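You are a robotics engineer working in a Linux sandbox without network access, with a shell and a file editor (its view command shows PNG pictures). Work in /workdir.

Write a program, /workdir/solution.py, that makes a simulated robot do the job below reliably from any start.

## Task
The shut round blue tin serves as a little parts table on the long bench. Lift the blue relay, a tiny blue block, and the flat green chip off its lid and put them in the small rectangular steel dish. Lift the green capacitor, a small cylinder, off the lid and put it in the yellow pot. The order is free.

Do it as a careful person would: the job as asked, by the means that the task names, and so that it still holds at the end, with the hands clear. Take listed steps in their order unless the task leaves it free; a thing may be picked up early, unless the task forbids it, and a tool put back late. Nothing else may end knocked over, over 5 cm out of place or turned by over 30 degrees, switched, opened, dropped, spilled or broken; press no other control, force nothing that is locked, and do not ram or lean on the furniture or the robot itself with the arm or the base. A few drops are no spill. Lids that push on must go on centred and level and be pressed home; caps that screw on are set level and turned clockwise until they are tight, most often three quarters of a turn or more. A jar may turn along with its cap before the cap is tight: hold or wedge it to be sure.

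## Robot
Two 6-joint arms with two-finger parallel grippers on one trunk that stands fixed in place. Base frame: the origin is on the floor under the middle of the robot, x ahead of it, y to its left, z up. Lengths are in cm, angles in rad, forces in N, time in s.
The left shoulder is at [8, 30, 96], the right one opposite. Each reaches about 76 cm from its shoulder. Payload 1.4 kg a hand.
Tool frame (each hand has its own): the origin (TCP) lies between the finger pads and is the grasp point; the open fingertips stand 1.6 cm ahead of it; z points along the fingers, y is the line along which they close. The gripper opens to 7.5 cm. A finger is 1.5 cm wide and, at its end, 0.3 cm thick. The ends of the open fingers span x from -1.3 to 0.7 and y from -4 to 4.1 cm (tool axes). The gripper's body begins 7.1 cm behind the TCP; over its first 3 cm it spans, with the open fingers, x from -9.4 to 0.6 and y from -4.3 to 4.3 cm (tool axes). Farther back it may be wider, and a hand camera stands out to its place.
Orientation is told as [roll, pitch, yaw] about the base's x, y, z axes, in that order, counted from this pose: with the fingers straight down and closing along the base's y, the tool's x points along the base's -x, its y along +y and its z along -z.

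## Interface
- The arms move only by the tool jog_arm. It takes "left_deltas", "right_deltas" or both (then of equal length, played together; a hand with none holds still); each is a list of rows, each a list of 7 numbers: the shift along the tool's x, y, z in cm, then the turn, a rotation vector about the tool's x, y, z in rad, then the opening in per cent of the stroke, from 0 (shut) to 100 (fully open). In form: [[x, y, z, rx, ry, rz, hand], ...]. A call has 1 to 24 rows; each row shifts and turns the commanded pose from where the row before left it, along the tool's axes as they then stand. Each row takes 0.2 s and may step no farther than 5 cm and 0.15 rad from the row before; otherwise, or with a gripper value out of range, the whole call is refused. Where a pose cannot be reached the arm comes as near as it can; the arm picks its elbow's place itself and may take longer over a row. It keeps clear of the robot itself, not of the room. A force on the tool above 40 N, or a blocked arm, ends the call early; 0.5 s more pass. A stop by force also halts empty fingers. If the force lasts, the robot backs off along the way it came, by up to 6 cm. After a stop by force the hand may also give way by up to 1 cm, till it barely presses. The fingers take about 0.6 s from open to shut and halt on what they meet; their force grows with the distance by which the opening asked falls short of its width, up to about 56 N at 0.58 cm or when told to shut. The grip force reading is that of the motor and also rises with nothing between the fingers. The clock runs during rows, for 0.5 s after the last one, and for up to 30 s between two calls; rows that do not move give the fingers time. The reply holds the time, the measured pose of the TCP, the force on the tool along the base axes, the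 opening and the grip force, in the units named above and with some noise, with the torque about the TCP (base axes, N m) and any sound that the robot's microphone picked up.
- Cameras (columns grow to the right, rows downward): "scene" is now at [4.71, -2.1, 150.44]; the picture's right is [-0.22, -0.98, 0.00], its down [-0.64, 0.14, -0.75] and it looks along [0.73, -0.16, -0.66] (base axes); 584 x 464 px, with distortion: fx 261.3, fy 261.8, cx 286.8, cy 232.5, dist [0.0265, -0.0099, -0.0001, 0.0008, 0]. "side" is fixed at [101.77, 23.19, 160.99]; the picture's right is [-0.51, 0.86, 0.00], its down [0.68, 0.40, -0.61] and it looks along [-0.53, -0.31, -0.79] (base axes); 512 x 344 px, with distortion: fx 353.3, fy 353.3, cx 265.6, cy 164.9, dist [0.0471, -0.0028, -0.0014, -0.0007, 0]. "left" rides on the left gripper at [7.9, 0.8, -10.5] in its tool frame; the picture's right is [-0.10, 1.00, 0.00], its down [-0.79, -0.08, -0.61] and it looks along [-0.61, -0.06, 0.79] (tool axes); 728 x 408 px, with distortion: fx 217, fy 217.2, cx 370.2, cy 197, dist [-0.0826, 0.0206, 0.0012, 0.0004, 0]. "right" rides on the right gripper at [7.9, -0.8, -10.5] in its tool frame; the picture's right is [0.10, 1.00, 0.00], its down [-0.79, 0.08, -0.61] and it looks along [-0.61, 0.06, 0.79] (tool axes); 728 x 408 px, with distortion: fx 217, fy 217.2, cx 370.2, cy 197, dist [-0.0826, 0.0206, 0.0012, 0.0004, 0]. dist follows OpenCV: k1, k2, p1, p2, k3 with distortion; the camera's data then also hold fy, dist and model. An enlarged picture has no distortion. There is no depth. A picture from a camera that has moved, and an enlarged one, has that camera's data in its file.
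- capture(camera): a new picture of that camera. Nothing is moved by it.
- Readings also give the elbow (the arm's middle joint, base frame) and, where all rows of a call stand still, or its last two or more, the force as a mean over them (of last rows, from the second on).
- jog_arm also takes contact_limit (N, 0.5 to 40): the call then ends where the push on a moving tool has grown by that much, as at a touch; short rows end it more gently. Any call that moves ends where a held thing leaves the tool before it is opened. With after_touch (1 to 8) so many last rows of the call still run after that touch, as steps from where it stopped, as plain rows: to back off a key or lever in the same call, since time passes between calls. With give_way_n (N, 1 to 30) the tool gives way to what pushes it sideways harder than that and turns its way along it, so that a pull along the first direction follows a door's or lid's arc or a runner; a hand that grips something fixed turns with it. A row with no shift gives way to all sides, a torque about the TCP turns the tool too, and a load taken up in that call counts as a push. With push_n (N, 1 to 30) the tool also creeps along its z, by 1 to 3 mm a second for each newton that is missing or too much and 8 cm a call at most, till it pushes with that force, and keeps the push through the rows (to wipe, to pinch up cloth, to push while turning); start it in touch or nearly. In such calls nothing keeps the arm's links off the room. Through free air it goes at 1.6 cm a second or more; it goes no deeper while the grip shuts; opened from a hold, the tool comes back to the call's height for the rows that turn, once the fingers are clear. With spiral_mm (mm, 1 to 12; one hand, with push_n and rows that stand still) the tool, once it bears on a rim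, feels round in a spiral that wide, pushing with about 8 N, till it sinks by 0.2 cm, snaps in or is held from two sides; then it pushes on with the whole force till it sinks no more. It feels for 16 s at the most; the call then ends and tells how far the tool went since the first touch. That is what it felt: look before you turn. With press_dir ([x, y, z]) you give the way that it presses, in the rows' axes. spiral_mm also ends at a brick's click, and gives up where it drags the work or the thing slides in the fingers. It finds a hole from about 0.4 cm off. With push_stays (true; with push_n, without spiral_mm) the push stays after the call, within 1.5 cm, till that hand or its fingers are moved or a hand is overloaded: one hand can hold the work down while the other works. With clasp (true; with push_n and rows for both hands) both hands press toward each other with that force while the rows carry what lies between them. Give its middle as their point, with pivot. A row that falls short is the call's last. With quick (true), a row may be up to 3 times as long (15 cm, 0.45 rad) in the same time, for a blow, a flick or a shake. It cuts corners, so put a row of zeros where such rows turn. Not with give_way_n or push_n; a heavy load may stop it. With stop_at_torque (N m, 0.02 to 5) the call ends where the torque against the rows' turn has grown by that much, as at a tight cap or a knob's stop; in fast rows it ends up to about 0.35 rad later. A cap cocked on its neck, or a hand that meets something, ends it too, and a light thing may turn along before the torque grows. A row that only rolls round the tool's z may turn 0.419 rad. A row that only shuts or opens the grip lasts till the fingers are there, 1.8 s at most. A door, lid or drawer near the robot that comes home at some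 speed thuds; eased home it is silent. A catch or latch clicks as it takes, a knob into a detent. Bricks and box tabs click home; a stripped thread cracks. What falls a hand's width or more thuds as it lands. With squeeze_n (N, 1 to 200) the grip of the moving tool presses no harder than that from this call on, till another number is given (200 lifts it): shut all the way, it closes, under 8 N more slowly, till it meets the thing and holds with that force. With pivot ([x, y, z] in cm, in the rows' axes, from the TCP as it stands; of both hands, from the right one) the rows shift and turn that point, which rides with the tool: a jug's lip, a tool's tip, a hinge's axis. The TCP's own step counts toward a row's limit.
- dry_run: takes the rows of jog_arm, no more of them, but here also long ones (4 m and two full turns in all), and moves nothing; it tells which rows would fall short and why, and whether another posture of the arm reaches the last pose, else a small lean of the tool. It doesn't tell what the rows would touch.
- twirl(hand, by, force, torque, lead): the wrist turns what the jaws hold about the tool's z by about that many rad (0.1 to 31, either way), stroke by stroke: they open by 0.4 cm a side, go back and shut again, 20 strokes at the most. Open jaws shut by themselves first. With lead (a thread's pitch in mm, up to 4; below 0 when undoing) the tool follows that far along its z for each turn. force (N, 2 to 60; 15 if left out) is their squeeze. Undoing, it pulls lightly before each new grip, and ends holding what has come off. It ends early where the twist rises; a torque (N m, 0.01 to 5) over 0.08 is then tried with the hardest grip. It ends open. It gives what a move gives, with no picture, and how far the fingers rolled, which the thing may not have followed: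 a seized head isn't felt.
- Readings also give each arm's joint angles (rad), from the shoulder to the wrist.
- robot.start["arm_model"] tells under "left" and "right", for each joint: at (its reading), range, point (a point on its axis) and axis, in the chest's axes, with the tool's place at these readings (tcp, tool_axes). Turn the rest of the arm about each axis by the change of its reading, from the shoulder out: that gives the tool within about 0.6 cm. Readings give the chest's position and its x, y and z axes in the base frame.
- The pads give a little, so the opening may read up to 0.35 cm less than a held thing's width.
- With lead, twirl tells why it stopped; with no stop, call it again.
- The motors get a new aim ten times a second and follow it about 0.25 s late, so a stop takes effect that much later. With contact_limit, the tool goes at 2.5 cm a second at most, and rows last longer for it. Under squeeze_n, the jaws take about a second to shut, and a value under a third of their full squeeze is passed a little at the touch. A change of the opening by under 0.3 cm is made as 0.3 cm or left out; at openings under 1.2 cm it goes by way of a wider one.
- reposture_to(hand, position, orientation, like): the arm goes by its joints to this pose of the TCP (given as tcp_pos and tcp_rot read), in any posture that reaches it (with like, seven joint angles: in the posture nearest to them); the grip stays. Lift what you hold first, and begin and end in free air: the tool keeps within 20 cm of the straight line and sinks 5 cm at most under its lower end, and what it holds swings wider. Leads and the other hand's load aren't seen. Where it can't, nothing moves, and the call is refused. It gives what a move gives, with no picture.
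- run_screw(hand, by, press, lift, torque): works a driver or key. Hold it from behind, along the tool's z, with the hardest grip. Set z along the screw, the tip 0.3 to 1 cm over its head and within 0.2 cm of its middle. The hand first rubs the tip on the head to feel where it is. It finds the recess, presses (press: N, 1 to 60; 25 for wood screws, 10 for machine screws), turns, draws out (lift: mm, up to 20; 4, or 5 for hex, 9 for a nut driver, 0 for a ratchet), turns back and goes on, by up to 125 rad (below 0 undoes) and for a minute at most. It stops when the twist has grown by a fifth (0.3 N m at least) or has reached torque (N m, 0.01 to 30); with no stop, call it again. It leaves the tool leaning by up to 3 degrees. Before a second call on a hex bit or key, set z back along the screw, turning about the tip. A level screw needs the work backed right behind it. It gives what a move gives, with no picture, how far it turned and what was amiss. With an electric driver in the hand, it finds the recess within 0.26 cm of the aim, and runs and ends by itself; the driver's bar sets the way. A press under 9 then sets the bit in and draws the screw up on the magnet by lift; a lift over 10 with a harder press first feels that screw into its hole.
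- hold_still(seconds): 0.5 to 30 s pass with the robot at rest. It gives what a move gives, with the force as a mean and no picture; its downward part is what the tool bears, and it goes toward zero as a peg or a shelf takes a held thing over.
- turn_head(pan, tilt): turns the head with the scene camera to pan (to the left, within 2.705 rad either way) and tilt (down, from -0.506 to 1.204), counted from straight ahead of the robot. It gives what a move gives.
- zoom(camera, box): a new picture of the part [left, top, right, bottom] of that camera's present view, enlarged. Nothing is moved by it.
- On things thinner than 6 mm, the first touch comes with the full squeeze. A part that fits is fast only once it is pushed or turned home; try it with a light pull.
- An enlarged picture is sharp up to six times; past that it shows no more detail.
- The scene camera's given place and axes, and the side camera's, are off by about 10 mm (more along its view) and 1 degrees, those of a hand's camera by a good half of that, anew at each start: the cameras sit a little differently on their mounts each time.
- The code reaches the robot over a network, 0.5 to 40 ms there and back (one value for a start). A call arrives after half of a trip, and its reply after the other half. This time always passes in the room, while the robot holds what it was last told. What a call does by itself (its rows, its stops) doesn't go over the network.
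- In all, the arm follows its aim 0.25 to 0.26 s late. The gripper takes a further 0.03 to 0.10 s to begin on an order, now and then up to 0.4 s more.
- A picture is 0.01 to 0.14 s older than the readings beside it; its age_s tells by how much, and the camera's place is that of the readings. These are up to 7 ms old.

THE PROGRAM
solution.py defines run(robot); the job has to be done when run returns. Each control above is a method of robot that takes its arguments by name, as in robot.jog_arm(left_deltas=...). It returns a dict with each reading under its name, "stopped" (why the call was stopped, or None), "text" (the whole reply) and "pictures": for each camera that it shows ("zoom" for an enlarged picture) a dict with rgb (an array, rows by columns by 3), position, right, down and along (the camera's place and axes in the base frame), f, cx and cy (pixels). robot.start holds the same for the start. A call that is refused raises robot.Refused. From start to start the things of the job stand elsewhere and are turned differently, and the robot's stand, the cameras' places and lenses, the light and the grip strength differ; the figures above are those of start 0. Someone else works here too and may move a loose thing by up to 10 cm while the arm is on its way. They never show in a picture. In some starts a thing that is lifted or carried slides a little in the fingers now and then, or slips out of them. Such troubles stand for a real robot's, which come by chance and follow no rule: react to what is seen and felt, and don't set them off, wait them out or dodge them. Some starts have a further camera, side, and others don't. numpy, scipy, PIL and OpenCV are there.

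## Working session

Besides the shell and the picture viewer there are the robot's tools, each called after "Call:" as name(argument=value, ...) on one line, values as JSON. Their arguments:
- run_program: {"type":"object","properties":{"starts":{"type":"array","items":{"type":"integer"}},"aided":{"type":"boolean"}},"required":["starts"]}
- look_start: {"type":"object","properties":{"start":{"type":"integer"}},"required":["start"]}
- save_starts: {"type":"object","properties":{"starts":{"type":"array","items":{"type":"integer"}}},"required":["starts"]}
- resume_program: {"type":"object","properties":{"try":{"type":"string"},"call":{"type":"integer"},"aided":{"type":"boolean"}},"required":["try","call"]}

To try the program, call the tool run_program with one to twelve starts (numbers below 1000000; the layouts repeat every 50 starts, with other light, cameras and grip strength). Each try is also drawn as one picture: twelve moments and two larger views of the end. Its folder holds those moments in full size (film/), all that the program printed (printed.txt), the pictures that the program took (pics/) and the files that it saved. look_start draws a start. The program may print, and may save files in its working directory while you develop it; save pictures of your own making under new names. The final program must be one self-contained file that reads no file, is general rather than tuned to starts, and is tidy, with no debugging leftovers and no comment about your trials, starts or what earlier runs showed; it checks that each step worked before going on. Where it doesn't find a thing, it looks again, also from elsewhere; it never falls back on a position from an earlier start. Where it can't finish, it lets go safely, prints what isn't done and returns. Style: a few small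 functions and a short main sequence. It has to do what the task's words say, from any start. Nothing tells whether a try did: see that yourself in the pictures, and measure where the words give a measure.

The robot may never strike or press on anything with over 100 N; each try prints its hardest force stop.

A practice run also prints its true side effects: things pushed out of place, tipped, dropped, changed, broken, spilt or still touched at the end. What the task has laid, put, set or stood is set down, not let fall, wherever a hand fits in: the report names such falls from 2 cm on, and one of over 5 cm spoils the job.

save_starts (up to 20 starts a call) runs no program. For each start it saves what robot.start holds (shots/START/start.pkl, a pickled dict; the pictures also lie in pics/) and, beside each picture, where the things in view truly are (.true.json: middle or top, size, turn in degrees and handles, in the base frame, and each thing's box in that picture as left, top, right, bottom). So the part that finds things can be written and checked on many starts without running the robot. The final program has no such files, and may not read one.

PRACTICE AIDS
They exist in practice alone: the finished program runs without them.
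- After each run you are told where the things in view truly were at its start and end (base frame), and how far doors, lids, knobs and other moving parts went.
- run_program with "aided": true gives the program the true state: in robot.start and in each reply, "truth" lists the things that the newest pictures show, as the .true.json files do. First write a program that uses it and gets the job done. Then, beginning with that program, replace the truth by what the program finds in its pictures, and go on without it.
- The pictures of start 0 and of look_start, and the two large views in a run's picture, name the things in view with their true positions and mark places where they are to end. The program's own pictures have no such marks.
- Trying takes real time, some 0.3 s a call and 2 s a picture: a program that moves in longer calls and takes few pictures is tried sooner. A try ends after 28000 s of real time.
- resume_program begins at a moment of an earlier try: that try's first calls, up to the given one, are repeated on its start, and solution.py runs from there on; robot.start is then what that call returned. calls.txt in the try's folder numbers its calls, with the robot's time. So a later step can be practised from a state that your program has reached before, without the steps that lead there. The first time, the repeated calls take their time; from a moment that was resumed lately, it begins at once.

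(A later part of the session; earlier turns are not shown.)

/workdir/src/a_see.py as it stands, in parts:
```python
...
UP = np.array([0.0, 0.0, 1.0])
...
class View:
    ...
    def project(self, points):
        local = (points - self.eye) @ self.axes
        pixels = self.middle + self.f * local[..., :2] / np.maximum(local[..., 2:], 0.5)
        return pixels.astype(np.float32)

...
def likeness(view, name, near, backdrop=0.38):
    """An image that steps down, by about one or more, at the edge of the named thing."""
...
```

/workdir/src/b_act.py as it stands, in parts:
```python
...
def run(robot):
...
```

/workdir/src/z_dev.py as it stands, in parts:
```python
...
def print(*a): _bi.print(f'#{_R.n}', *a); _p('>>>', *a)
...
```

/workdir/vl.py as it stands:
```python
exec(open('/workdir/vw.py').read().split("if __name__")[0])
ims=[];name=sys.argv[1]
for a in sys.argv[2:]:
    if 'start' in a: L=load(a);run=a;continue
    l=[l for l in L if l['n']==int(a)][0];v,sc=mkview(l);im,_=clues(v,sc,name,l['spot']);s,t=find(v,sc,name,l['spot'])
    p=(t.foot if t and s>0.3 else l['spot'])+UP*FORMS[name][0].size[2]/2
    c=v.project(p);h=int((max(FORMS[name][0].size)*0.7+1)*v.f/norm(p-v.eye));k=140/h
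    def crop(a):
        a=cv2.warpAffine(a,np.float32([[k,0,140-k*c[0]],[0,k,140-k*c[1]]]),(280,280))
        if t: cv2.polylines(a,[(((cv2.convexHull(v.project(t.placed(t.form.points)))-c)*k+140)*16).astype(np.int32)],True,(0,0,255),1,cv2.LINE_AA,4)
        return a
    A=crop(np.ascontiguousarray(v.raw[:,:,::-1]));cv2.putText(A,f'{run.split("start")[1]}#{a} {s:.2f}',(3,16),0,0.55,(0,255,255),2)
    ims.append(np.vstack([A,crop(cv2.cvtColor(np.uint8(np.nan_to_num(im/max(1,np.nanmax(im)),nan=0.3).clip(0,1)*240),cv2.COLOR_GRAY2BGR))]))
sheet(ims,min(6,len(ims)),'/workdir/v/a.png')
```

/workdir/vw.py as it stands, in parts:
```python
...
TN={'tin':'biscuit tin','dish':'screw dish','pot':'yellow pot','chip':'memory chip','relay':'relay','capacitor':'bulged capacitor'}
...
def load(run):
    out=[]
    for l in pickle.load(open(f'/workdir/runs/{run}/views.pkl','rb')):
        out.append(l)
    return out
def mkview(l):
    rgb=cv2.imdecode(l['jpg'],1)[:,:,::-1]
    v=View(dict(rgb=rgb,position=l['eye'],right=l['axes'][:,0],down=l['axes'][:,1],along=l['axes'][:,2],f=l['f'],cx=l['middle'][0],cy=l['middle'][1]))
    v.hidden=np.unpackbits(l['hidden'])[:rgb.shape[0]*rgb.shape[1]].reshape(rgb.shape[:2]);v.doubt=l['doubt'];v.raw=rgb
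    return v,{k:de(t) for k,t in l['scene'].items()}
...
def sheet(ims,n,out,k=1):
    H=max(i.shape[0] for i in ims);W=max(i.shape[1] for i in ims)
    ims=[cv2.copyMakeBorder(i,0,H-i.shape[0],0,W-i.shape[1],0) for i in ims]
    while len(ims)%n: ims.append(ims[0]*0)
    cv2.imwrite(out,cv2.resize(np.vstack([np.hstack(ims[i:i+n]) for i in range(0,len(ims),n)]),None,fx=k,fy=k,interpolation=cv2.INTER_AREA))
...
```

Call:
run_program(starts=[53,54,55,57,64,65,66,68,70,71,72,74], aided=true)

```text
start 53: the program ran to its end; ended at 147 s after 149 calls; force stops 0; side effects: spare relay is still touched; picture: runs/014_start53/film.png
truly, at the start (base frame, cm): bulged capacitor middle [50.9, -8.9, 88.2], turned 180.0 degrees; yellow pot middle [71.9, -25.1, 83.0], turned -152.0 degrees; relay middle [48.7, -1.0, 87.8], turned -180.0 degrees; screw dish middle [61.6, 20.3, 78.9], turned 23.0 degrees; memory chip middle [55.0, 2.8, 87.3], turned -180.0 degrees; lid middle [55.0, -4.0, 86.8], turned -180.0 degrees; biscuit tin middle [55.0, -4.0, 82.2], turned -180.0 degrees; power board middle [74.0, -53.0, 81.3], turned -87.0 degrees
truly, at the end (base frame, cm): bulged capacitor middle [70.8, -24.7, 79.2], turned -21.0 degrees; yellow pot middle [72.0, -25.0, 83.0], turned -152.0 degrees; relay middle [33.4, 34.0, 101.0], turned -174.0 degrees; screw dish middle [61.6, 20.3, 78.9], turned 23.0 degrees; memory chip middle [59.4, 19.6, 78.7], turned -162.0 degrees; lid middle [55.0, -4.0, 86.8], turned 180.0 degrees; biscuit tin middle [55.0, -4.0, 82.2], turned 180.0 degrees
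scenario -25.1 [('relay', 1)]
#83 relay: EMULATED slip at row 1/16 tip [48.27 -3.56 89.55]
#149 Not done: relay
#149 cpu 17 s

start 54: the program ran to its end; ended at 19 s after 19 calls; force stops 0; side effects: none; picture: runs/014_start54/film.png
truly, at the start (base frame, cm): bulged capacitor middle [50.9, -8.9, 88.2], turned 180.0 degrees; yellow pot middle [74.3, -22.7, 83.0], turned -107.0 degrees; relay middle [48.7, -1.0, 87.8], turned -180.0 degrees; screw dish middle [68.3, 19.4, 78.9], turned 90.0 degrees; memory chip middle [55.0, 2.8, 87.3], turned -180.0 degrees; lid middle [55.0, -4.0, 86.8], turned -180.0 degrees; biscuit tin middle [55.0, -4.0, 82.2], turned -180.0 degrees; power board middle [74.0, -53.0, 81.3], turned -87.0 degrees
truly, at the end (base frame, cm): bulged capacitor middle [50.9, -8.9, 88.2], turned 180.0 degrees; yellow pot middle [74.3, -22.7, 83.0], turned -107.0 degrees; relay middle [48.7, -1.0, 87.8], turned -180.0 degrees; screw dish middle [68.3, 19.4, 78.9], turned 90.0 degrees; memory chip middle [55.0, 2.8, 87.3], turned -180.0 degrees; lid middle [55.0, -4.0, 86.8], turned -180.0 degrees; biscuit tin middle [55.0, -4.0, 82.2], turned -180.0 degrees
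scenario -22.7 [('relay', 0.5)]
#19 Stopped: out of reach
#19 Not done: chip, relay, capacitor
#19 cpu 1 s

start 55: the program ran to its end; ended at 181 s after 188 calls; force stops 0; side effects: none; picture: runs/014_start55/film.png
truly, at the start (base frame, cm): bulged capacitor middle [50.9, -3.9, 88.2], turned 180.0 degrees; yellow pot middle [72.3, -13.1, 83.0], turned 150.0 degrees; relay middle [48.7, 4.0, 87.8], turned -180.0 degrees; screw dish middle [60.9, 22.6, 78.9], turned 29.0 degrees; memory chip middle [55.0, 7.8, 87.3], turned -180.0 degrees; lid middle [55.0, 1.0, 86.8], turned -180.0 degrees; biscuit tin middle [55.0, 1.0, 82.2], turned -180.0 degrees; power board middle [74.0, -48.0, 81.3], turned -87.0 degrees; timing board middle [63.0, -66.0, 80.6], turned -85.0 degrees
truly, at the end (base frame, cm): bulged capacitor middle [71.9, -13.8, 79.2], turned -42.0 degrees; yellow pot middle [72.6, -13.1, 83.0], turned 150.0 degrees; relay middle [63.1, 24.0, 79.1], turned 29.0 degrees; screw dish middle [61.0, 22.6, 78.9], turned 30.0 degrees; memory chip middle [59.8, 21.8, 78.7], turned -179.0 degrees; lid middle [55.0, 1.0, 86.8], turned 180.0 degrees
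scenario -13.1 [('relay', 0.75)]
#79 relay: EMULATED slip at row 10/13 tip [49.92 14.51 92.66]
#188 All three parts are in place.
#188 cpu 18 s

start 57: the program ran to its end; ended at 167 s after 152 calls; force stops 0; side effects: master chip on the floor; picture: runs/014_start57/film.png
truly, at the start (base frame, cm): bulged capacitor middle [45.9, -3.9, 88.2], turned 180.0 degrees; yellow pot middle [60.2, -24.3, 83.0], turned -120.0 degrees; relay middle [43.7, 4.0, 87.8], turned -180.0 degrees; screw dish middle [52.8, 17.3, 78.9], turned 177.0 degrees; memory chip middle [50.0, 7.8, 87.3], turned -180.0 degrees; lid middle [50.0, 1.0, 86.8], turned -180.0 degrees; biscuit tin middle [50.0, 1.0, 82.2], turned -180.0 degrees; power board middle [69.0, -48.0, 81.3], turned -87.0 degrees; timing board middle [58.0, -66.0, 80.6], turned -85.0 degrees
truly, at the end (base frame, cm): 
scenario -24.3 [('chip', 0.5)]
#38 chip: EMULATED slip at row 5/10 tip [46.04 10.97 92.9 ]
#152 Not done: chip
#152 cpu 14 s

start 64: the program ran to its end; ended at 195 s after 203 calls; force stops 0; side effects: none; picture: runs/014_start64/film.png
truly, at the start (base frame, cm): bulged capacitor middle [50.9, -3.9, 88.2], turned 180.0 degrees; yellow pot middle [64.3, -19.7, 83.0], turned 163.0 degrees; relay middle [48.7, 4.0, 87.8], turned -180.0 degrees; screw dish middle [61.2, 23.1, 78.9], turned -150.0 degrees; memory chip middle [55.0, 7.8, 87.3], turned -180.0 degrees; lid middle [55.0, 1.0, 86.8], turned -180.0 degrees; biscuit tin middle [55.0, 1.0, 82.2], turned -180.0 degrees; power board middle [74.0, -48.0, 81.3], turned -87.0 degrees; timing board middle [63.0, -66.0, 80.6], turned -85.0 degrees
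truly, at the end (base frame, cm): bulged capacitor middle [63.1, -19.9, 79.2], turned -12.0 degrees; yellow pot middle [64.8, -19.7, 83.0], turned 163.0 degrees; relay middle [59.4, 22.2, 79.3], turned -169.0 degrees; screw dish middle [61.3, 23.1, 78.9], turned -150.0 degrees; memory chip middle [63.0, 24.2, 78.7], turned -152.0 degrees; lid middle [55.0, 1.0, 86.8], turned 180.0 degrees
scenario -19.7 [('chip', 0.75)]
#39 chip: EMULATED slip at row 9/12 tip [52.79 19.07 92.22]
#203 All three parts are in place.
#203 cpu 20 s

start 65: the program ran to its end; ended at 166 s after 174 calls; force stops 0; side effects: none; picture: runs/014_start65/film.png
truly, at the start (base frame, cm): bulged capacitor middle [50.9, -3.9, 88.2], turned 180.0 degrees; yellow pot middle [49.7, -16.4, 83.0], turned -101.0 degrees; relay middle [48.7, 4.0, 87.8], turned -180.0 degrees; screw dish middle [50.8, 23.6, 78.9], turned -99.0 degrees; memory chip middle [55.0, 7.8, 87.3], turned -180.0 degrees; lid middle [55.0, 1.0, 86.8], turned -180.0 degrees; biscuit tin middle [55.0, 1.0, 82.2], turned -180.0 degrees; power board middle [74.0, -48.0, 81.3], turned -87.0 degrees; timing board middle [63.0, -66.0, 80.6], turned -85.0 degrees
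truly, at the end (base frame, cm): bulged capacitor middle [49.3, -17.4, 79.2], turned -81.0 degrees; yellow pot middle [49.4, -16.4, 83.0], turned -101.0 degrees; relay middle [50.5, 22.2, 79.3], turned -180.0 degrees; screw dish middle [51.0, 23.6, 78.9], turned -99.0 degrees; memory chip middle [51.2, 25.9, 78.7], turned -179.0 degrees; lid middle [55.0, 1.0, 86.8], turned 180.0 degrees
scenario -16.4 [('chip', 2)]
#39 chip: EMULATED slip at row 2/14 tip [54.2   9.64 88.7 ]
#174 All three parts are in place.
#174 cpu 20 s

start 66: the program ran to its end; ended at 19 s after 29 calls; force stops 0; side effects: none; picture: runs/014_start66/film.png
truly, at the start (base frame, cm): bulged capacitor middle [50.9, -3.9, 88.2], turned 180.0 degrees; yellow pot middle [50.3, -22.4, 83.0], turned -27.0 degrees; relay middle [48.7, 4.0, 87.8], turned -180.0 degrees; screw dish middle [49.1, 20.5, 78.9], turned -1.0 degrees; memory chip middle [55.0, 7.8, 87.3], turned -180.0 degrees; lid middle [55.0, 1.0, 86.8], turned -180.0 degrees; biscuit tin middle [55.0, 1.0, 82.2], turned -180.0 degrees; power board middle [74.0, -48.0, 81.3], turned -87.0 degrees; timing board middle [63.0, -66.0, 80.6], turned -85.0 degrees
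truly, at the end (base frame, cm): bulged capacitor middle [50.9, -3.9, 88.2], turned 180.0 degrees; yellow pot middle [50.3, -22.4, 83.0], turned -27.0 degrees; relay middle [48.7, 4.0, 87.8], turned -180.0 degrees; screw dish middle [49.1, 20.5, 78.9], turned -1.0 degrees; memory chip middle [55.0, 7.8, 87.3], turned -180.0 degrees; lid middle [55.0, 1.0, 86.8], turned -180.0 degrees
scenario -22.4 [('capacitor', 1)]
#29 Stopped: the tin, the dish and the pot are not all in sight
#29 Not done: chip, relay, capacitor
#29 cpu 2 s

start 68: the program ran to its end; ended at 155 s after 156 calls; force stops 0; side effects: none; picture: runs/014_start68/film.png
truly, at the start (base frame, cm): bulged capacitor middle [50.9, -3.9, 88.2], turned 180.0 degrees; yellow pot middle [74.2, -23.6, 83.0], turned -153.0 degrees; relay middle [48.7, 4.0, 87.8], turned -180.0 degrees; screw dish middle [64.9, 23.0, 78.9], turned -102.0 degrees; memory chip middle [55.0, 7.8, 87.3], turned -180.0 degrees; lid middle [55.0, 1.0, 86.8], turned -180.0 degrees; biscuit tin middle [55.0, 1.0, 82.2], turned -180.0 degrees; power board middle [74.0, -48.0, 81.3], turned -87.0 degrees; timing board middle [63.0, -66.0, 80.6], turned -85.0 degrees
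truly, at the end (base frame, cm): bulged capacitor middle [49.0, -5.8, 87.4], turned 138.0 degrees; yellow pot middle [74.2, -23.6, 83.0], turned -153.0 degrees; relay middle [65.4, 25.1, 79.3], turned 175.0 degrees; screw dish middle [65.0, 23.0, 78.9], turned -103.0 degrees; memory chip middle [65.0, 21.3, 78.7], turned 165.0 degrees; lid middle [55.0, 1.0, 86.8], turned 180.0 degrees
scenario -23.6 [('capacitor', 3)]
#141 capacitor: EMULATED slip at row 3/18 tip [50.07 -3.34 89.84]
#156 Not done: capacitor
#156 cpu 15 s

start 70: the program ran to its end; ended at 141 s after 137 calls; force stops 0; side effects: none; picture: runs/014_start70/film.png
truly, at the start (base frame, cm): bulged capacitor middle [50.9, -3.9, 88.2], turned 180.0 degrees; yellow pot middle [63.8, -17.8, 83.0], turned -49.0 degrees; relay middle [48.7, 4.0, 87.8], turned -180.0 degrees; screw dish middle [57.9, 22.7, 78.9], turned -106.0 degrees; memory chip middle [55.0, 7.8, 87.3], turned -180.0 degrees; lid middle [55.0, 1.0, 86.8], turned -180.0 degrees; biscuit tin middle [55.0, 1.0, 82.2], turned -180.0 degrees; power board middle [74.0, -48.0, 81.3], turned -87.0 degrees; timing board middle [63.0, -66.0, 80.6], turned -85.0 degrees
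truly, at the end (base frame, cm): bulged capacitor middle [78.9, -9.7, 78.8], turned 85.0 degrees; yellow pot middle [63.8, -17.8, 83.0], turned -49.0 degrees; relay middle [58.4, 24.9, 79.3], turned 168.0 degrees; screw dish middle [58.0, 22.7, 78.9], turned -107.0 degrees; memory chip middle [57.8, 21.1, 78.7], turned 168.0 degrees; lid middle [55.0, 1.0, 86.8], turned 180.0 degrees
scenario -17.8 [('capacitor', 0.6)]
#122 capacitor: EMULATED slip at row 7/12 tip [ 54.51 -10.99  92.59]
#137 Not done: capacitor
#137 cpu 14 s

start 71: the program ran to its end; ended at 147 s after 151 calls; force stops 0; side effects: none; picture: runs/014_start71/film.png
truly, at the start (base frame, cm): bulged capacitor middle [45.9, -3.9, 88.2], turned 180.0 degrees; yellow pot middle [62.7, -17.1, 83.0], turned -84.0 degrees; relay middle [43.7, 4.0, 87.8], turned -180.0 degrees; screw dish middle [62.5, 20.2, 78.9], turned 73.0 degrees; memory chip middle [50.0, 7.8, 87.3], turned -180.0 degrees; lid middle [50.0, 1.0, 86.8], turned -180.0 degrees; biscuit tin middle [50.0, 1.0, 82.2], turned -180.0 degrees; power board middle [69.0, -48.0, 81.3], turned -87.0 degrees; timing board middle [58.0, -66.0, 80.6], turned -85.0 degrees
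truly, at the end (base frame, cm): bulged capacitor middle [61.3, -11.3, 78.8], turned -96.0 degrees; yellow pot middle [62.9, -17.2, 83.0], turned -85.0 degrees; relay middle [61.7, 18.1, 79.3], turned 159.0 degrees; screw dish middle [62.6, 20.2, 78.9], turned 73.0 degrees; memory chip middle [63.3, 21.7, 78.7], turned 169.0 degrees; lid middle [50.0, 1.0, 86.8], turned 180.0 degrees; biscuit tin middle [50.0, 1.0, 82.2], turned 180.0 degrees; power board middle [69.0, -48.0, 81.3], turned -87.0 degrees
scenario -17.1 [('capacitor', 0.85)]
#135 capacitor: EMULATED slip at row 11/13 tip [ 56.52 -14.4   94.13]
#151 Not done: capacitor
#151 cpu 15 s

start 72: the program ran to its end; ended at 135 s after 143 calls; force stops 0; side effects: spare relay is still touched; spare relay was dropped, not set down; picture: runs/014_start72/film.png
truly, at the start (base frame, cm): bulged capacitor middle [50.9, -8.9, 88.2], turned 180.0 degrees; yellow pot middle [58.1, -27.3, 83.0], turned -76.0 degrees; relay middle [48.7, -1.0, 87.8], turned -180.0 degrees; screw dish middle [61.3, 13.5, 78.9], turned -174.0 degrees; memory chip middle [55.0, 2.8, 87.3], turned -180.0 degrees; lid middle [55.0, -4.0, 86.8], turned -180.0 degrees; biscuit tin middle [55.0, -4.0, 82.2], turned -180.0 degrees; power board middle [74.0, -53.0, 81.3], turned -87.0 degrees
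truly, at the end (base frame, cm): bulged capacitor middle [58.7, -26.9, 79.2], turned -95.0 degrees; yellow pot middle [57.9, -27.3, 83.0], turned -77.0 degrees; relay middle [8.9, 3.4, 15.6], turned -72.0 degrees; screw dish middle [61.3, 13.5, 78.9], turned -174.0 degrees; memory chip middle [59.0, 13.4, 78.7], turned -178.0 degrees; lid middle [55.0, -4.0, 86.8], turned 180.0 degrees; biscuit tin middle [55.0, -4.0, 82.2], turned 180.0 degrees
scenario -27.3 [('relay', 3)]
#130 relay: EMULATED slip at row 3/12 tip [48.03  0.86 92.7 ]
#143 Stopped: out of reach
#143 Not done: relay
#143 cpu 17 s

start 74: the program ran to its end; ended at 96 s after 99 calls; force stops 0; side effects: spare relay on the floor; picture: runs/014_start74/film.png
truly, at the start (base frame, cm): bulged capacitor middle [50.9, -3.9, 88.2], turned 180.0 degrees; yellow pot middle [58.5, -23.4, 83.0], turned 129.0 degrees; relay middle [48.7, 4.0, 87.8], turned -180.0 degrees; screw dish middle [50.6, 22.0, 78.9], turned 160.0 degrees; memory chip middle [55.0, 7.8, 87.3], turned -180.0 degrees; lid middle [55.0, 1.0, 86.8], turned -180.0 degrees; biscuit tin middle [55.0, 1.0, 82.2], turned -180.0 degrees; power board middle [74.0, -48.0, 81.3], turned -87.0 degrees; timing board middle [63.0, -66.0, 80.6], turned -85.0 degrees
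truly, at the end (base frame, cm): bulged capacitor middle [50.9, -3.9, 88.2], turned 180.0 degrees; yellow pot middle [58.5, -23.4, 83.0], turned 129.0 degrees; relay middle [41.3, 16.6, 0.8], turned -113.0 degrees; screw dish middle [50.7, 22.0, 78.9], turned 160.0 degrees; memory chip middle [49.3, 22.6, 78.7], turned 179.0 degrees; lid middle [55.0, 1.0, 86.8], turned 180.0 degrees; biscuit tin middle [55.0, 1.0, 82.2], turned 180.0 degrees; power board middle [74.0, -48.0, 81.3], turned -87.0 degrees
scenario -23.4 [('relay', 1.0)]
#79 relay: EMULATED slip at row 15/15 tip [44.26 22.93 95.17]
#99 Stopped: out of reach
#99 Not done: relay, capacitor
#99 cpu 13 s
```

```bash
cd /workdir && for s in 54 66; do echo == $s; cut -c1-220 runs/014_start$s/log.txt; done; cat vw.py | head -60
```

```text
== 54
calibrated left [0.91 0.09 0.18] calls 4
calibrated right [ 0.81 -0.74 -1.24] calls 2
#8 MAP
      seek dish #12:0.58 #13:0.36 #14:0.99 foot [68.18 19.53 79.21] dz -0.04 yaw 89 h 1.8
      seek pot #15:0.92 foot [ 73.85 -22.43  79.1 ] dz -0.14 yaw 0 h 10
      seek chip #16:0.92 foot [54.68  3.13 87.94] dz 0.01 yaw -0 h 0.9
      seek relay #17:0.89 foot [48.68 -0.54 87.84] dz -0.09 yaw 2 h 1.95
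      seek capacitor #18:0.51 NOT FOUND
   !! call 19 jog_arm None ['left hand out of reach, approached as far as the arm can: row 15 (row 15: joint 4 at its end (1 is at the shoulder); short by 1.1 cm and 0.017 rad)']
>>> Stopped: out of reach
>>> Not done: chip, relay, capacitor
>>> cpu 1 s
== 66
calibrated left [-0.69  0.05  0.82] calls 4
calibrated right [ 0.15 -0.1   0.19] calls 2
#8 MAP
      seek dish #12:0.60 #13:0.66 #14:0.00 #15:0.51 NOT FOUND
      seek dish #19:0.60 #20:0.70 #21:0.00 #22:0.40 NOT FOUND
      seek dish #26:0.66 #27:0.41 #28:0.66 #29:0.60 NOT FOUND
>>> Stopped: the tin, the dish and the pot are not all in sight
>>> Not done: chip, relay, capacitor
>>> cpu 2 s
import sys,pickle,time,glob
exec(open('/workdir/src/a_see.py').read()+open('/workdir/src/b_act.py').read())
np.set_printoptions(precision=2,suppress=True,linewidth=200)
TN={'tin':'biscuit tin','dish':'screw dish','pot':'yellow pot','chip':'memory chip','relay':'relay','capacitor':'bulged capacitor'}
ALL=[f for fs in FORMS.values() for f in fs]
def de(t): return None if t is None else Thing(ALL[t[0]],t[1],t[2])
def load(run):
    out=[]
    for l in pickle.load(open(f'/workdir/runs/{run}/views.pkl','rb')):
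        out.append(l)
    return out
def mkview(l):
    rgb=cv2.imdecode(l['jpg'],1)[:,:,::-1]
    v=View(dict(rgb=rgb,position=l['eye'],right=l['axes'][:,0],down=l['axes'][:,1],along=l['axes'][:,2],f=l['f'],cx=l['middle'][0],cy=l['middle'][1]))
    v.hidden=np.unpackbits(l['hidden'])[:rgb.shape[0]*rgb.shape[1]].reshape(rgb.shape[:2]);v.doubt=l['doubt'];v.raw=rgb
    return v,{k:de(t) for k,t in l['scene'].items()}
def draw(v,things,label=''):
    im=np.ascontiguousarray(v.raw[:,:,::-1])
    cv2.drawContours(im,blobs(v.hidden),-1,(255,0,255),1)
    for k,(s,t) in things.items():
        if t is None or s<0.35: continue
        h=cv2.convexHull(v.project(t.placed(t.form.points).reshape(-1,3)))
        cv2.polylines(im,[(h.clip(-3000,3000)*16).astype(np.int32)],True,(0,0,255) if s>0.6 else (0,255,255),1,cv2.LINE_AA,4)
        cv2.putText(im,f'{k[:3]} {s:.2f}',tuple(int(x) for x in np.clip(h[:,0].max(0)+[0,10*len(k)%25],15,[650,400])),0,0.55,(255,255,255),2)
    cv2.putText(im,label,(5,20),0,0.7,(0,0,255),2)
    return im
def sheet(ims,n,out,k=1):
    H=max(i.shape[0] for i in ims);W=max(i.shape[1] for i in ims)
    ims=[cv2.copyMakeBorder(i,0,H-i.shape[0],0,W-i.shape[1],0) for i in ims]
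    while len(ims)%n: ims.append(ims[0]*0)
    cv2.imwrite(out,cv2.resize(np.vstack([np.hstack(ims[i:i+n]) for i in range(0,len(ims),n)]),None,fx=k,fy=k,interpolation=cv2.INTER_AREA))
if __name__=='__main__':
    ims=[]
    for a in sys.argv[1:]:
        if 'start' in a: L=load(a);run=a;continue
        for l in L:
            if l['n']==int(a):
                v,sc=mkview(l);ims.append(draw(v,{k:(s,de(t)) for k,(s,t) in l['fits'].items()},run.split('start')[1]+' #'+a))
    sheet(ims,3 if len(ims)>4 else 2,'/workdir/v/a.png',0.8 if len(ims)>4 else 1)
```

```bash
cd /workdir && python vw.py 014_start66 11 12 13 20 25 014_start54 18
```

```text
(no output)
```

View /workdir/v/a.png

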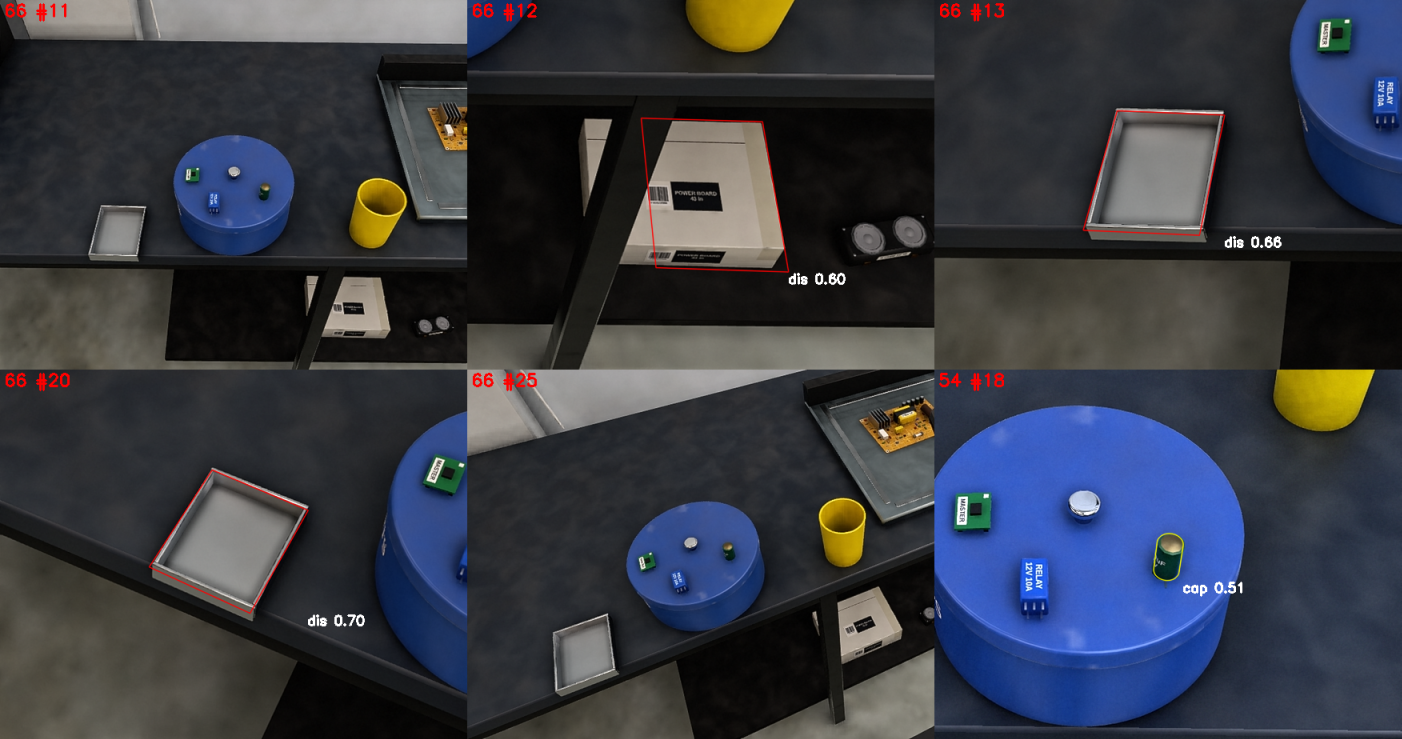

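```bash
cd /workdir && for s in 68 71 70 72; do echo == $s; sed -n '/EMULATED/,$p' runs/014_start$s/log.txt | grep -v "seek \(dish\|pot\|chip\)" | cut -c1-220; done
```

```text
== 68
>>> capacitor: EMULATED slip at row 3/18 tip [50.07 -3.34 89.84]
      TRUTH #142 bulged capacitor [50.8, -3.9, 92.8] -> [49.0, -5.8, 87.4] yaw 138.0 tilt 94
#142 MAP
      seek relay #149:0.88 foot [65.19 25.37 76.44] dz 0.02 yaw -0 h 1.95
      seek capacitor  NOT FOUND
   #151 level 0.92 tip [ 52.79  21.36 100.88] lag [0.08 0.14 0.79] shift [ 1.88  0.54 -0.38] tw [-0.18 -4.21] gap 2.36
      seek capacitor #152:0.54 NOT FOUND
   #155 level 0.98 tip [ 52.25 -18.   100.71] lag [ 0.19 -0.21 -0.27] shift [-0.35  0.   -1.32] tw [-0.88  0.82] gap 0.00
      seek capacitor  NOT FOUND
      tin [54.98  1.38 76.42]
>>> Not done: capacitor
>>> cpu 15 s
== 71
>>> capacitor: EMULATED slip at row 11/13 tip [ 56.52 -14.4   94.13]
#136 MAP
      seek relay #143:0.88 foot [62.56 18.64 78.99] dz -0.01 yaw 162 h 1.95
      seek capacitor  NOT FOUND
   #145 level 0.96 tip [ 46.94  20.68 103.39] lag [-0.2   0.32  0.17] shift [-0.26  0.83  1.03] tw [ 2.43 -0.53] gap 2.37
      seek capacitor  NOT FOUND
   #148 level 0.96 tip [ 47.62 -17.62 103.9 ] lag [ 0.1  -0.42  0.65] shift [ 0.6  -0.12  0.59] tw [-2.9   2.68] gap 0.00
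      seek capacitor #149:0.20 #150:0.25 NOT FOUND
      tin [50.44  1.37 79.  ]
>>> Not done: capacitor
>>> cpu 15 s
== 70
>>> capacitor: EMULATED slip at row 7/12 tip [ 54.51 -10.99  92.59]
#123 MAP
      seek relay #130:0.87 foot [59.05 24.77 78.32] dz 0.03 yaw -8 h 1.95
      seek capacitor #131:0.08 NOT FOUND
   #133 level 0.97 tip [ 52.76  20.4  102.72] lag [0.16 0.39 0.41] shift [-0.72  0.52 -0.08] tw [2.96 2.17] gap 2.35
      seek capacitor  NOT FOUND
   #136 level 0.97 tip [ 52.51 -18.1  103.59] lag [ 0.04 -0.13  0.72] shift [ 0.12 -0.22  0.66] tw [1.35 0.82] gap 0.00
      seek capacitor  NOT FOUND
      tin [55.37  0.98 78.29]
>>> Not done: capacitor
>>> cpu 14 s
== 72
>>> relay: EMULATED slip at row 3/12 tip [48.03  0.86 92.7 ]
#131 MAP
      seek relay #138:0.00 #139:0.00 #140:0.00 #141:0.00 NOT FOUND
      seek capacitor #142:0.00 NOT FOUND
   !! call 143 jog_arm None ['left hand out of reach, approached as far as the arm can: row 15 (row 15: joint 4 at its end (1 is at the shoulder); short by 0.9 cm and 0.017 rad)']
>>> Stopped: out of reach
>>> Not done: relay
>>> cpu 17 s
```

```bash
cd /workdir && python vw.py 014_start68 145 151 152 155 014_start71 139 145 148 014_start70 126 136
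```

```text
(no output)
```

View /workdir/v/a.png

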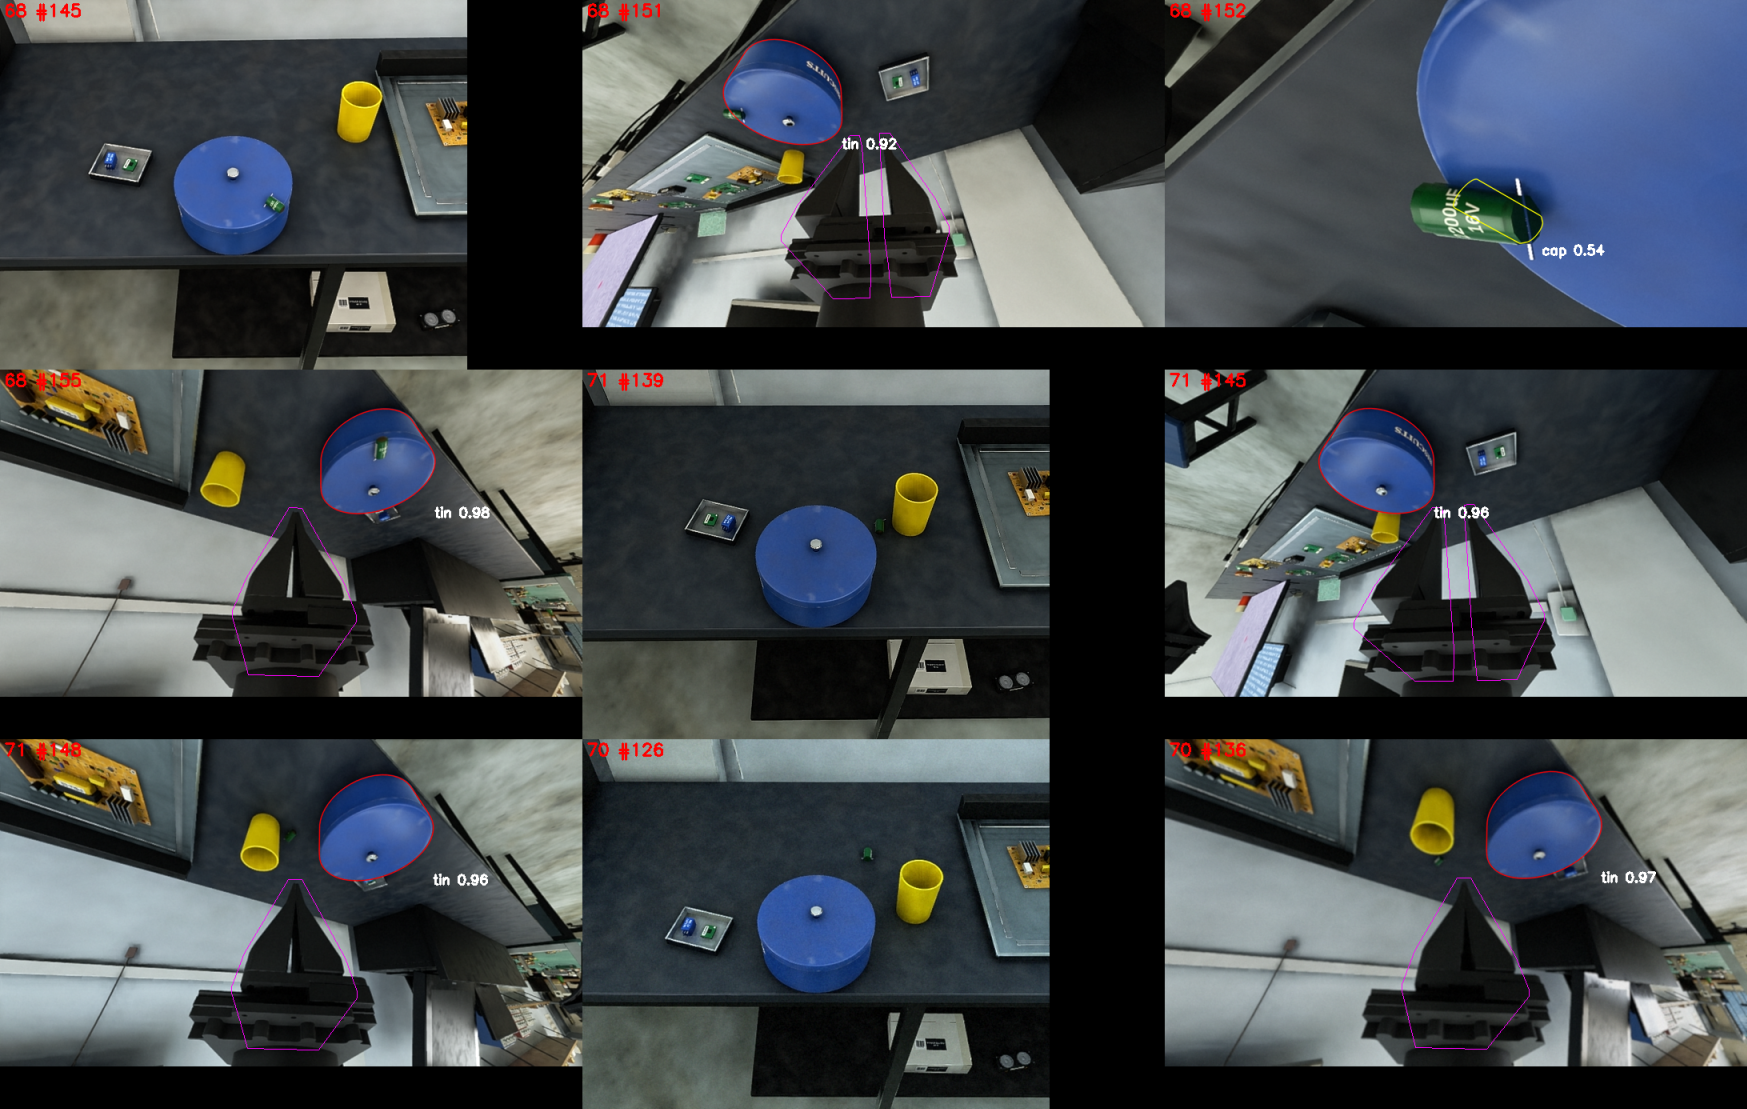

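```bash
cd /workdir && cat > t13.py <<'EOF'
exec(open('vw.py').read().split("if __name__")[0])
ims=[]
def tf(l,sc,name):
    t=l['truth'].get(TN[name]); tin=l['truth'][TN['tin']]
    return sc['tin'].foot+np.array(t['centre'])-np.array(tin['centre'])+UP*4.2
name=sys.argv[1]
for a in sys.argv[2:]:
    if 'start' in a: L=load(a);run=a;continue
    l=[l for l in L if l['n']==int(a)][0];v,sc=mkview(l);l['truth']=L[-1]['truth'] if 'drop' else l['truth']
    p=tf(l,sc,name);c=v.project(p);h=int(3.2*v.f/norm(p-v.eye));k=140/h
    crop=lambda a:cv2.warpAffine(a,np.float32([[k,0,140-k*c[0]],[0,k,140-k*c[1]]]),(280,280),flags=cv2.INTER_NEAREST)
    rgb=crop(v.rgb);r,g,b=rgb.transpose(2,0,1);m=(g>1.05*b)&(g>1.15*r+3)
    print(run,a,'n',m.sum(),'g',np.percentile(g[m],[10,50,90]),'r/g',np.percentile((r/g)[m],[10,50,90]),'b/g',np.percentile((b/g)[m],[10,50,90]))
    A=crop(np.ascontiguousarray(v.raw[:,:,::-1]));cv2.putText(A,f'{run.split("start")[1]}#{a}',(3,16),0,0.55,(0,255,255),2)
    B=np.dstack([m*120,np.nan_to_num(crop(likeness(v,'capacitor',p)))*255,np.nan_to_num(crop(likeness(v,'chip',p)))*255]).astype(np.uint8)
    ims.append(np.vstack([A,B]))
sheet(ims,min(7,len(ims)),'/workdir/v/a.png')
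EOF
python t13.py capacitor 014_start68 145 152 155 014_start71 139 149 014_start70 126 014_start54 18
```

```text
014_start68 145 n 8371 g [ 68.16 102.38 166.76] r/g [0.37 0.54 0.79] b/g [0.54 0.68 0.84]
014_start68 152 n 18734 g [ 26.62  75.58 152.61] r/g [0.11 0.47 0.77] b/g [0.35 0.69 0.81]
014_start68 155 n 11037 g [ 57.96  83.6  139.87] r/g [0.36 0.61 0.8 ] b/g [0.52 0.68 0.85]
014_start71 139 n 10976 g [21.15 41.15 52.61] r/g [0.31 0.48 0.7 ] b/g [0.31 0.48 0.81]
014_start71 149 n 9756 g [17.26 50.4  75.04] r/g [0.23 0.32 0.51] b/g [0.17 0.46 0.69]
014_start70 126 n 11451 g [24.47 69.48 85.51] r/g [0.17 0.37 0.65] b/g [0.4  0.65 0.91]
014_start54 18 n 3167 g [ 35.03  44.35 104.15] r/g [0.08 0.12 0.66] b/g [0.73 0.84 0.92]
```

View /workdir/v/a.png

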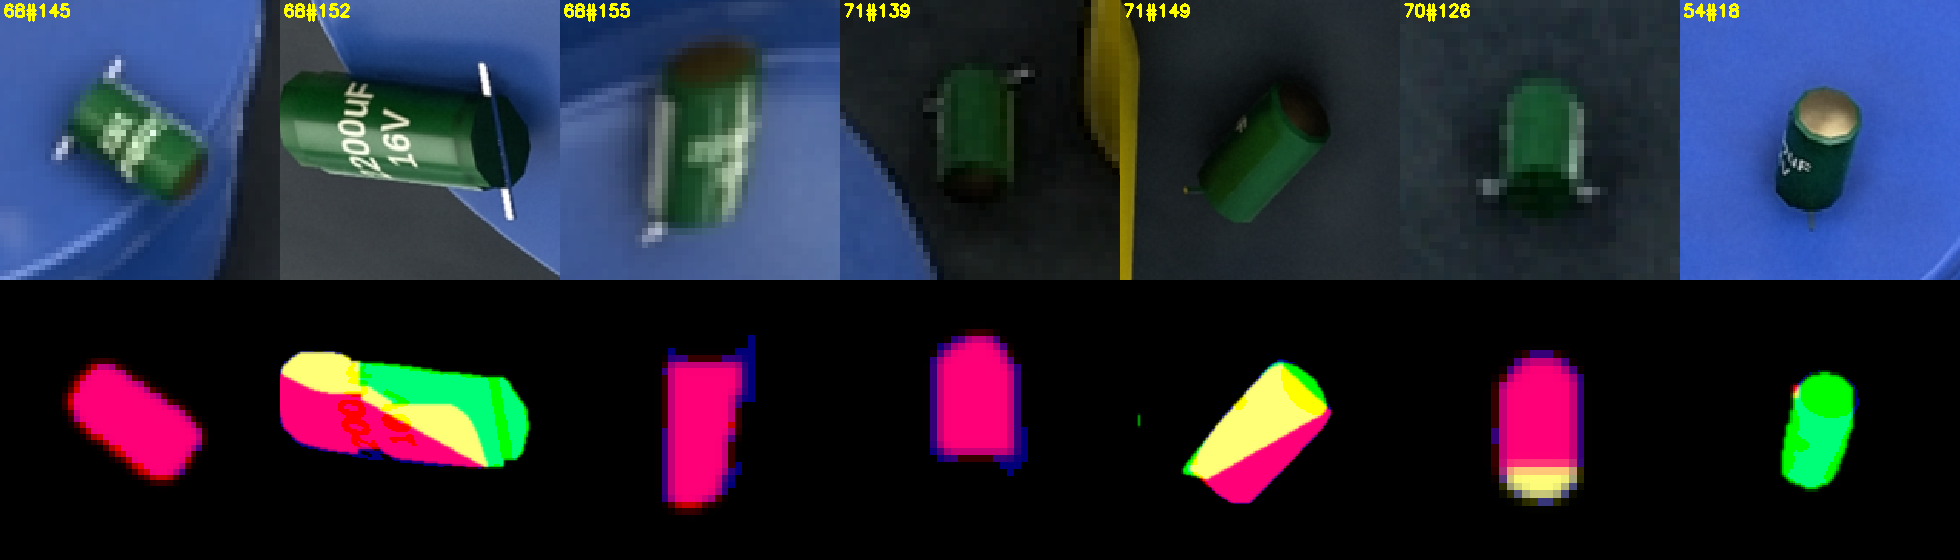

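```bash
cd /workdir && python t11.py capacitor '01[234]_start*' && python vl.py capacitor 014_start54 18 012_start18 15 67 013_start61 67 119 012_start3 17
```

```text
lid head 105 score [0.51 0.71 0.77 0.83 0.89] was [0.51 0.71 0.77 0.83 0.89] fill [0.88 0.9  0.92] other form 0 
    low 7#62:0.60/0.89 7#63:0.62/0.90 54#18:0.51/0.88
lid hand 244 score [0.58 0.71 0.85 0.9  0.93] was [0.58 0.71 0.85 0.9  0.93] fill [0.87 0.94 0.97] other form 0 
    low 14#27:0.63/0.98 7#27:0.58/0.88 59#118:0.66/0.95 53#66:0.63/0.96 57#63:0.63/0.87
off hand 1 score [0.2 0.2 0.2 0.2 0.2] was [0.2 0.2 0.2 0.2 0.2] fill [0.68 0.68 0.68] other form 1 
    low 71#149:0.20/0.68
false 68#152:0.54/0.92(11.5) 7#29:0.38/0.99(19.6)
missed
```

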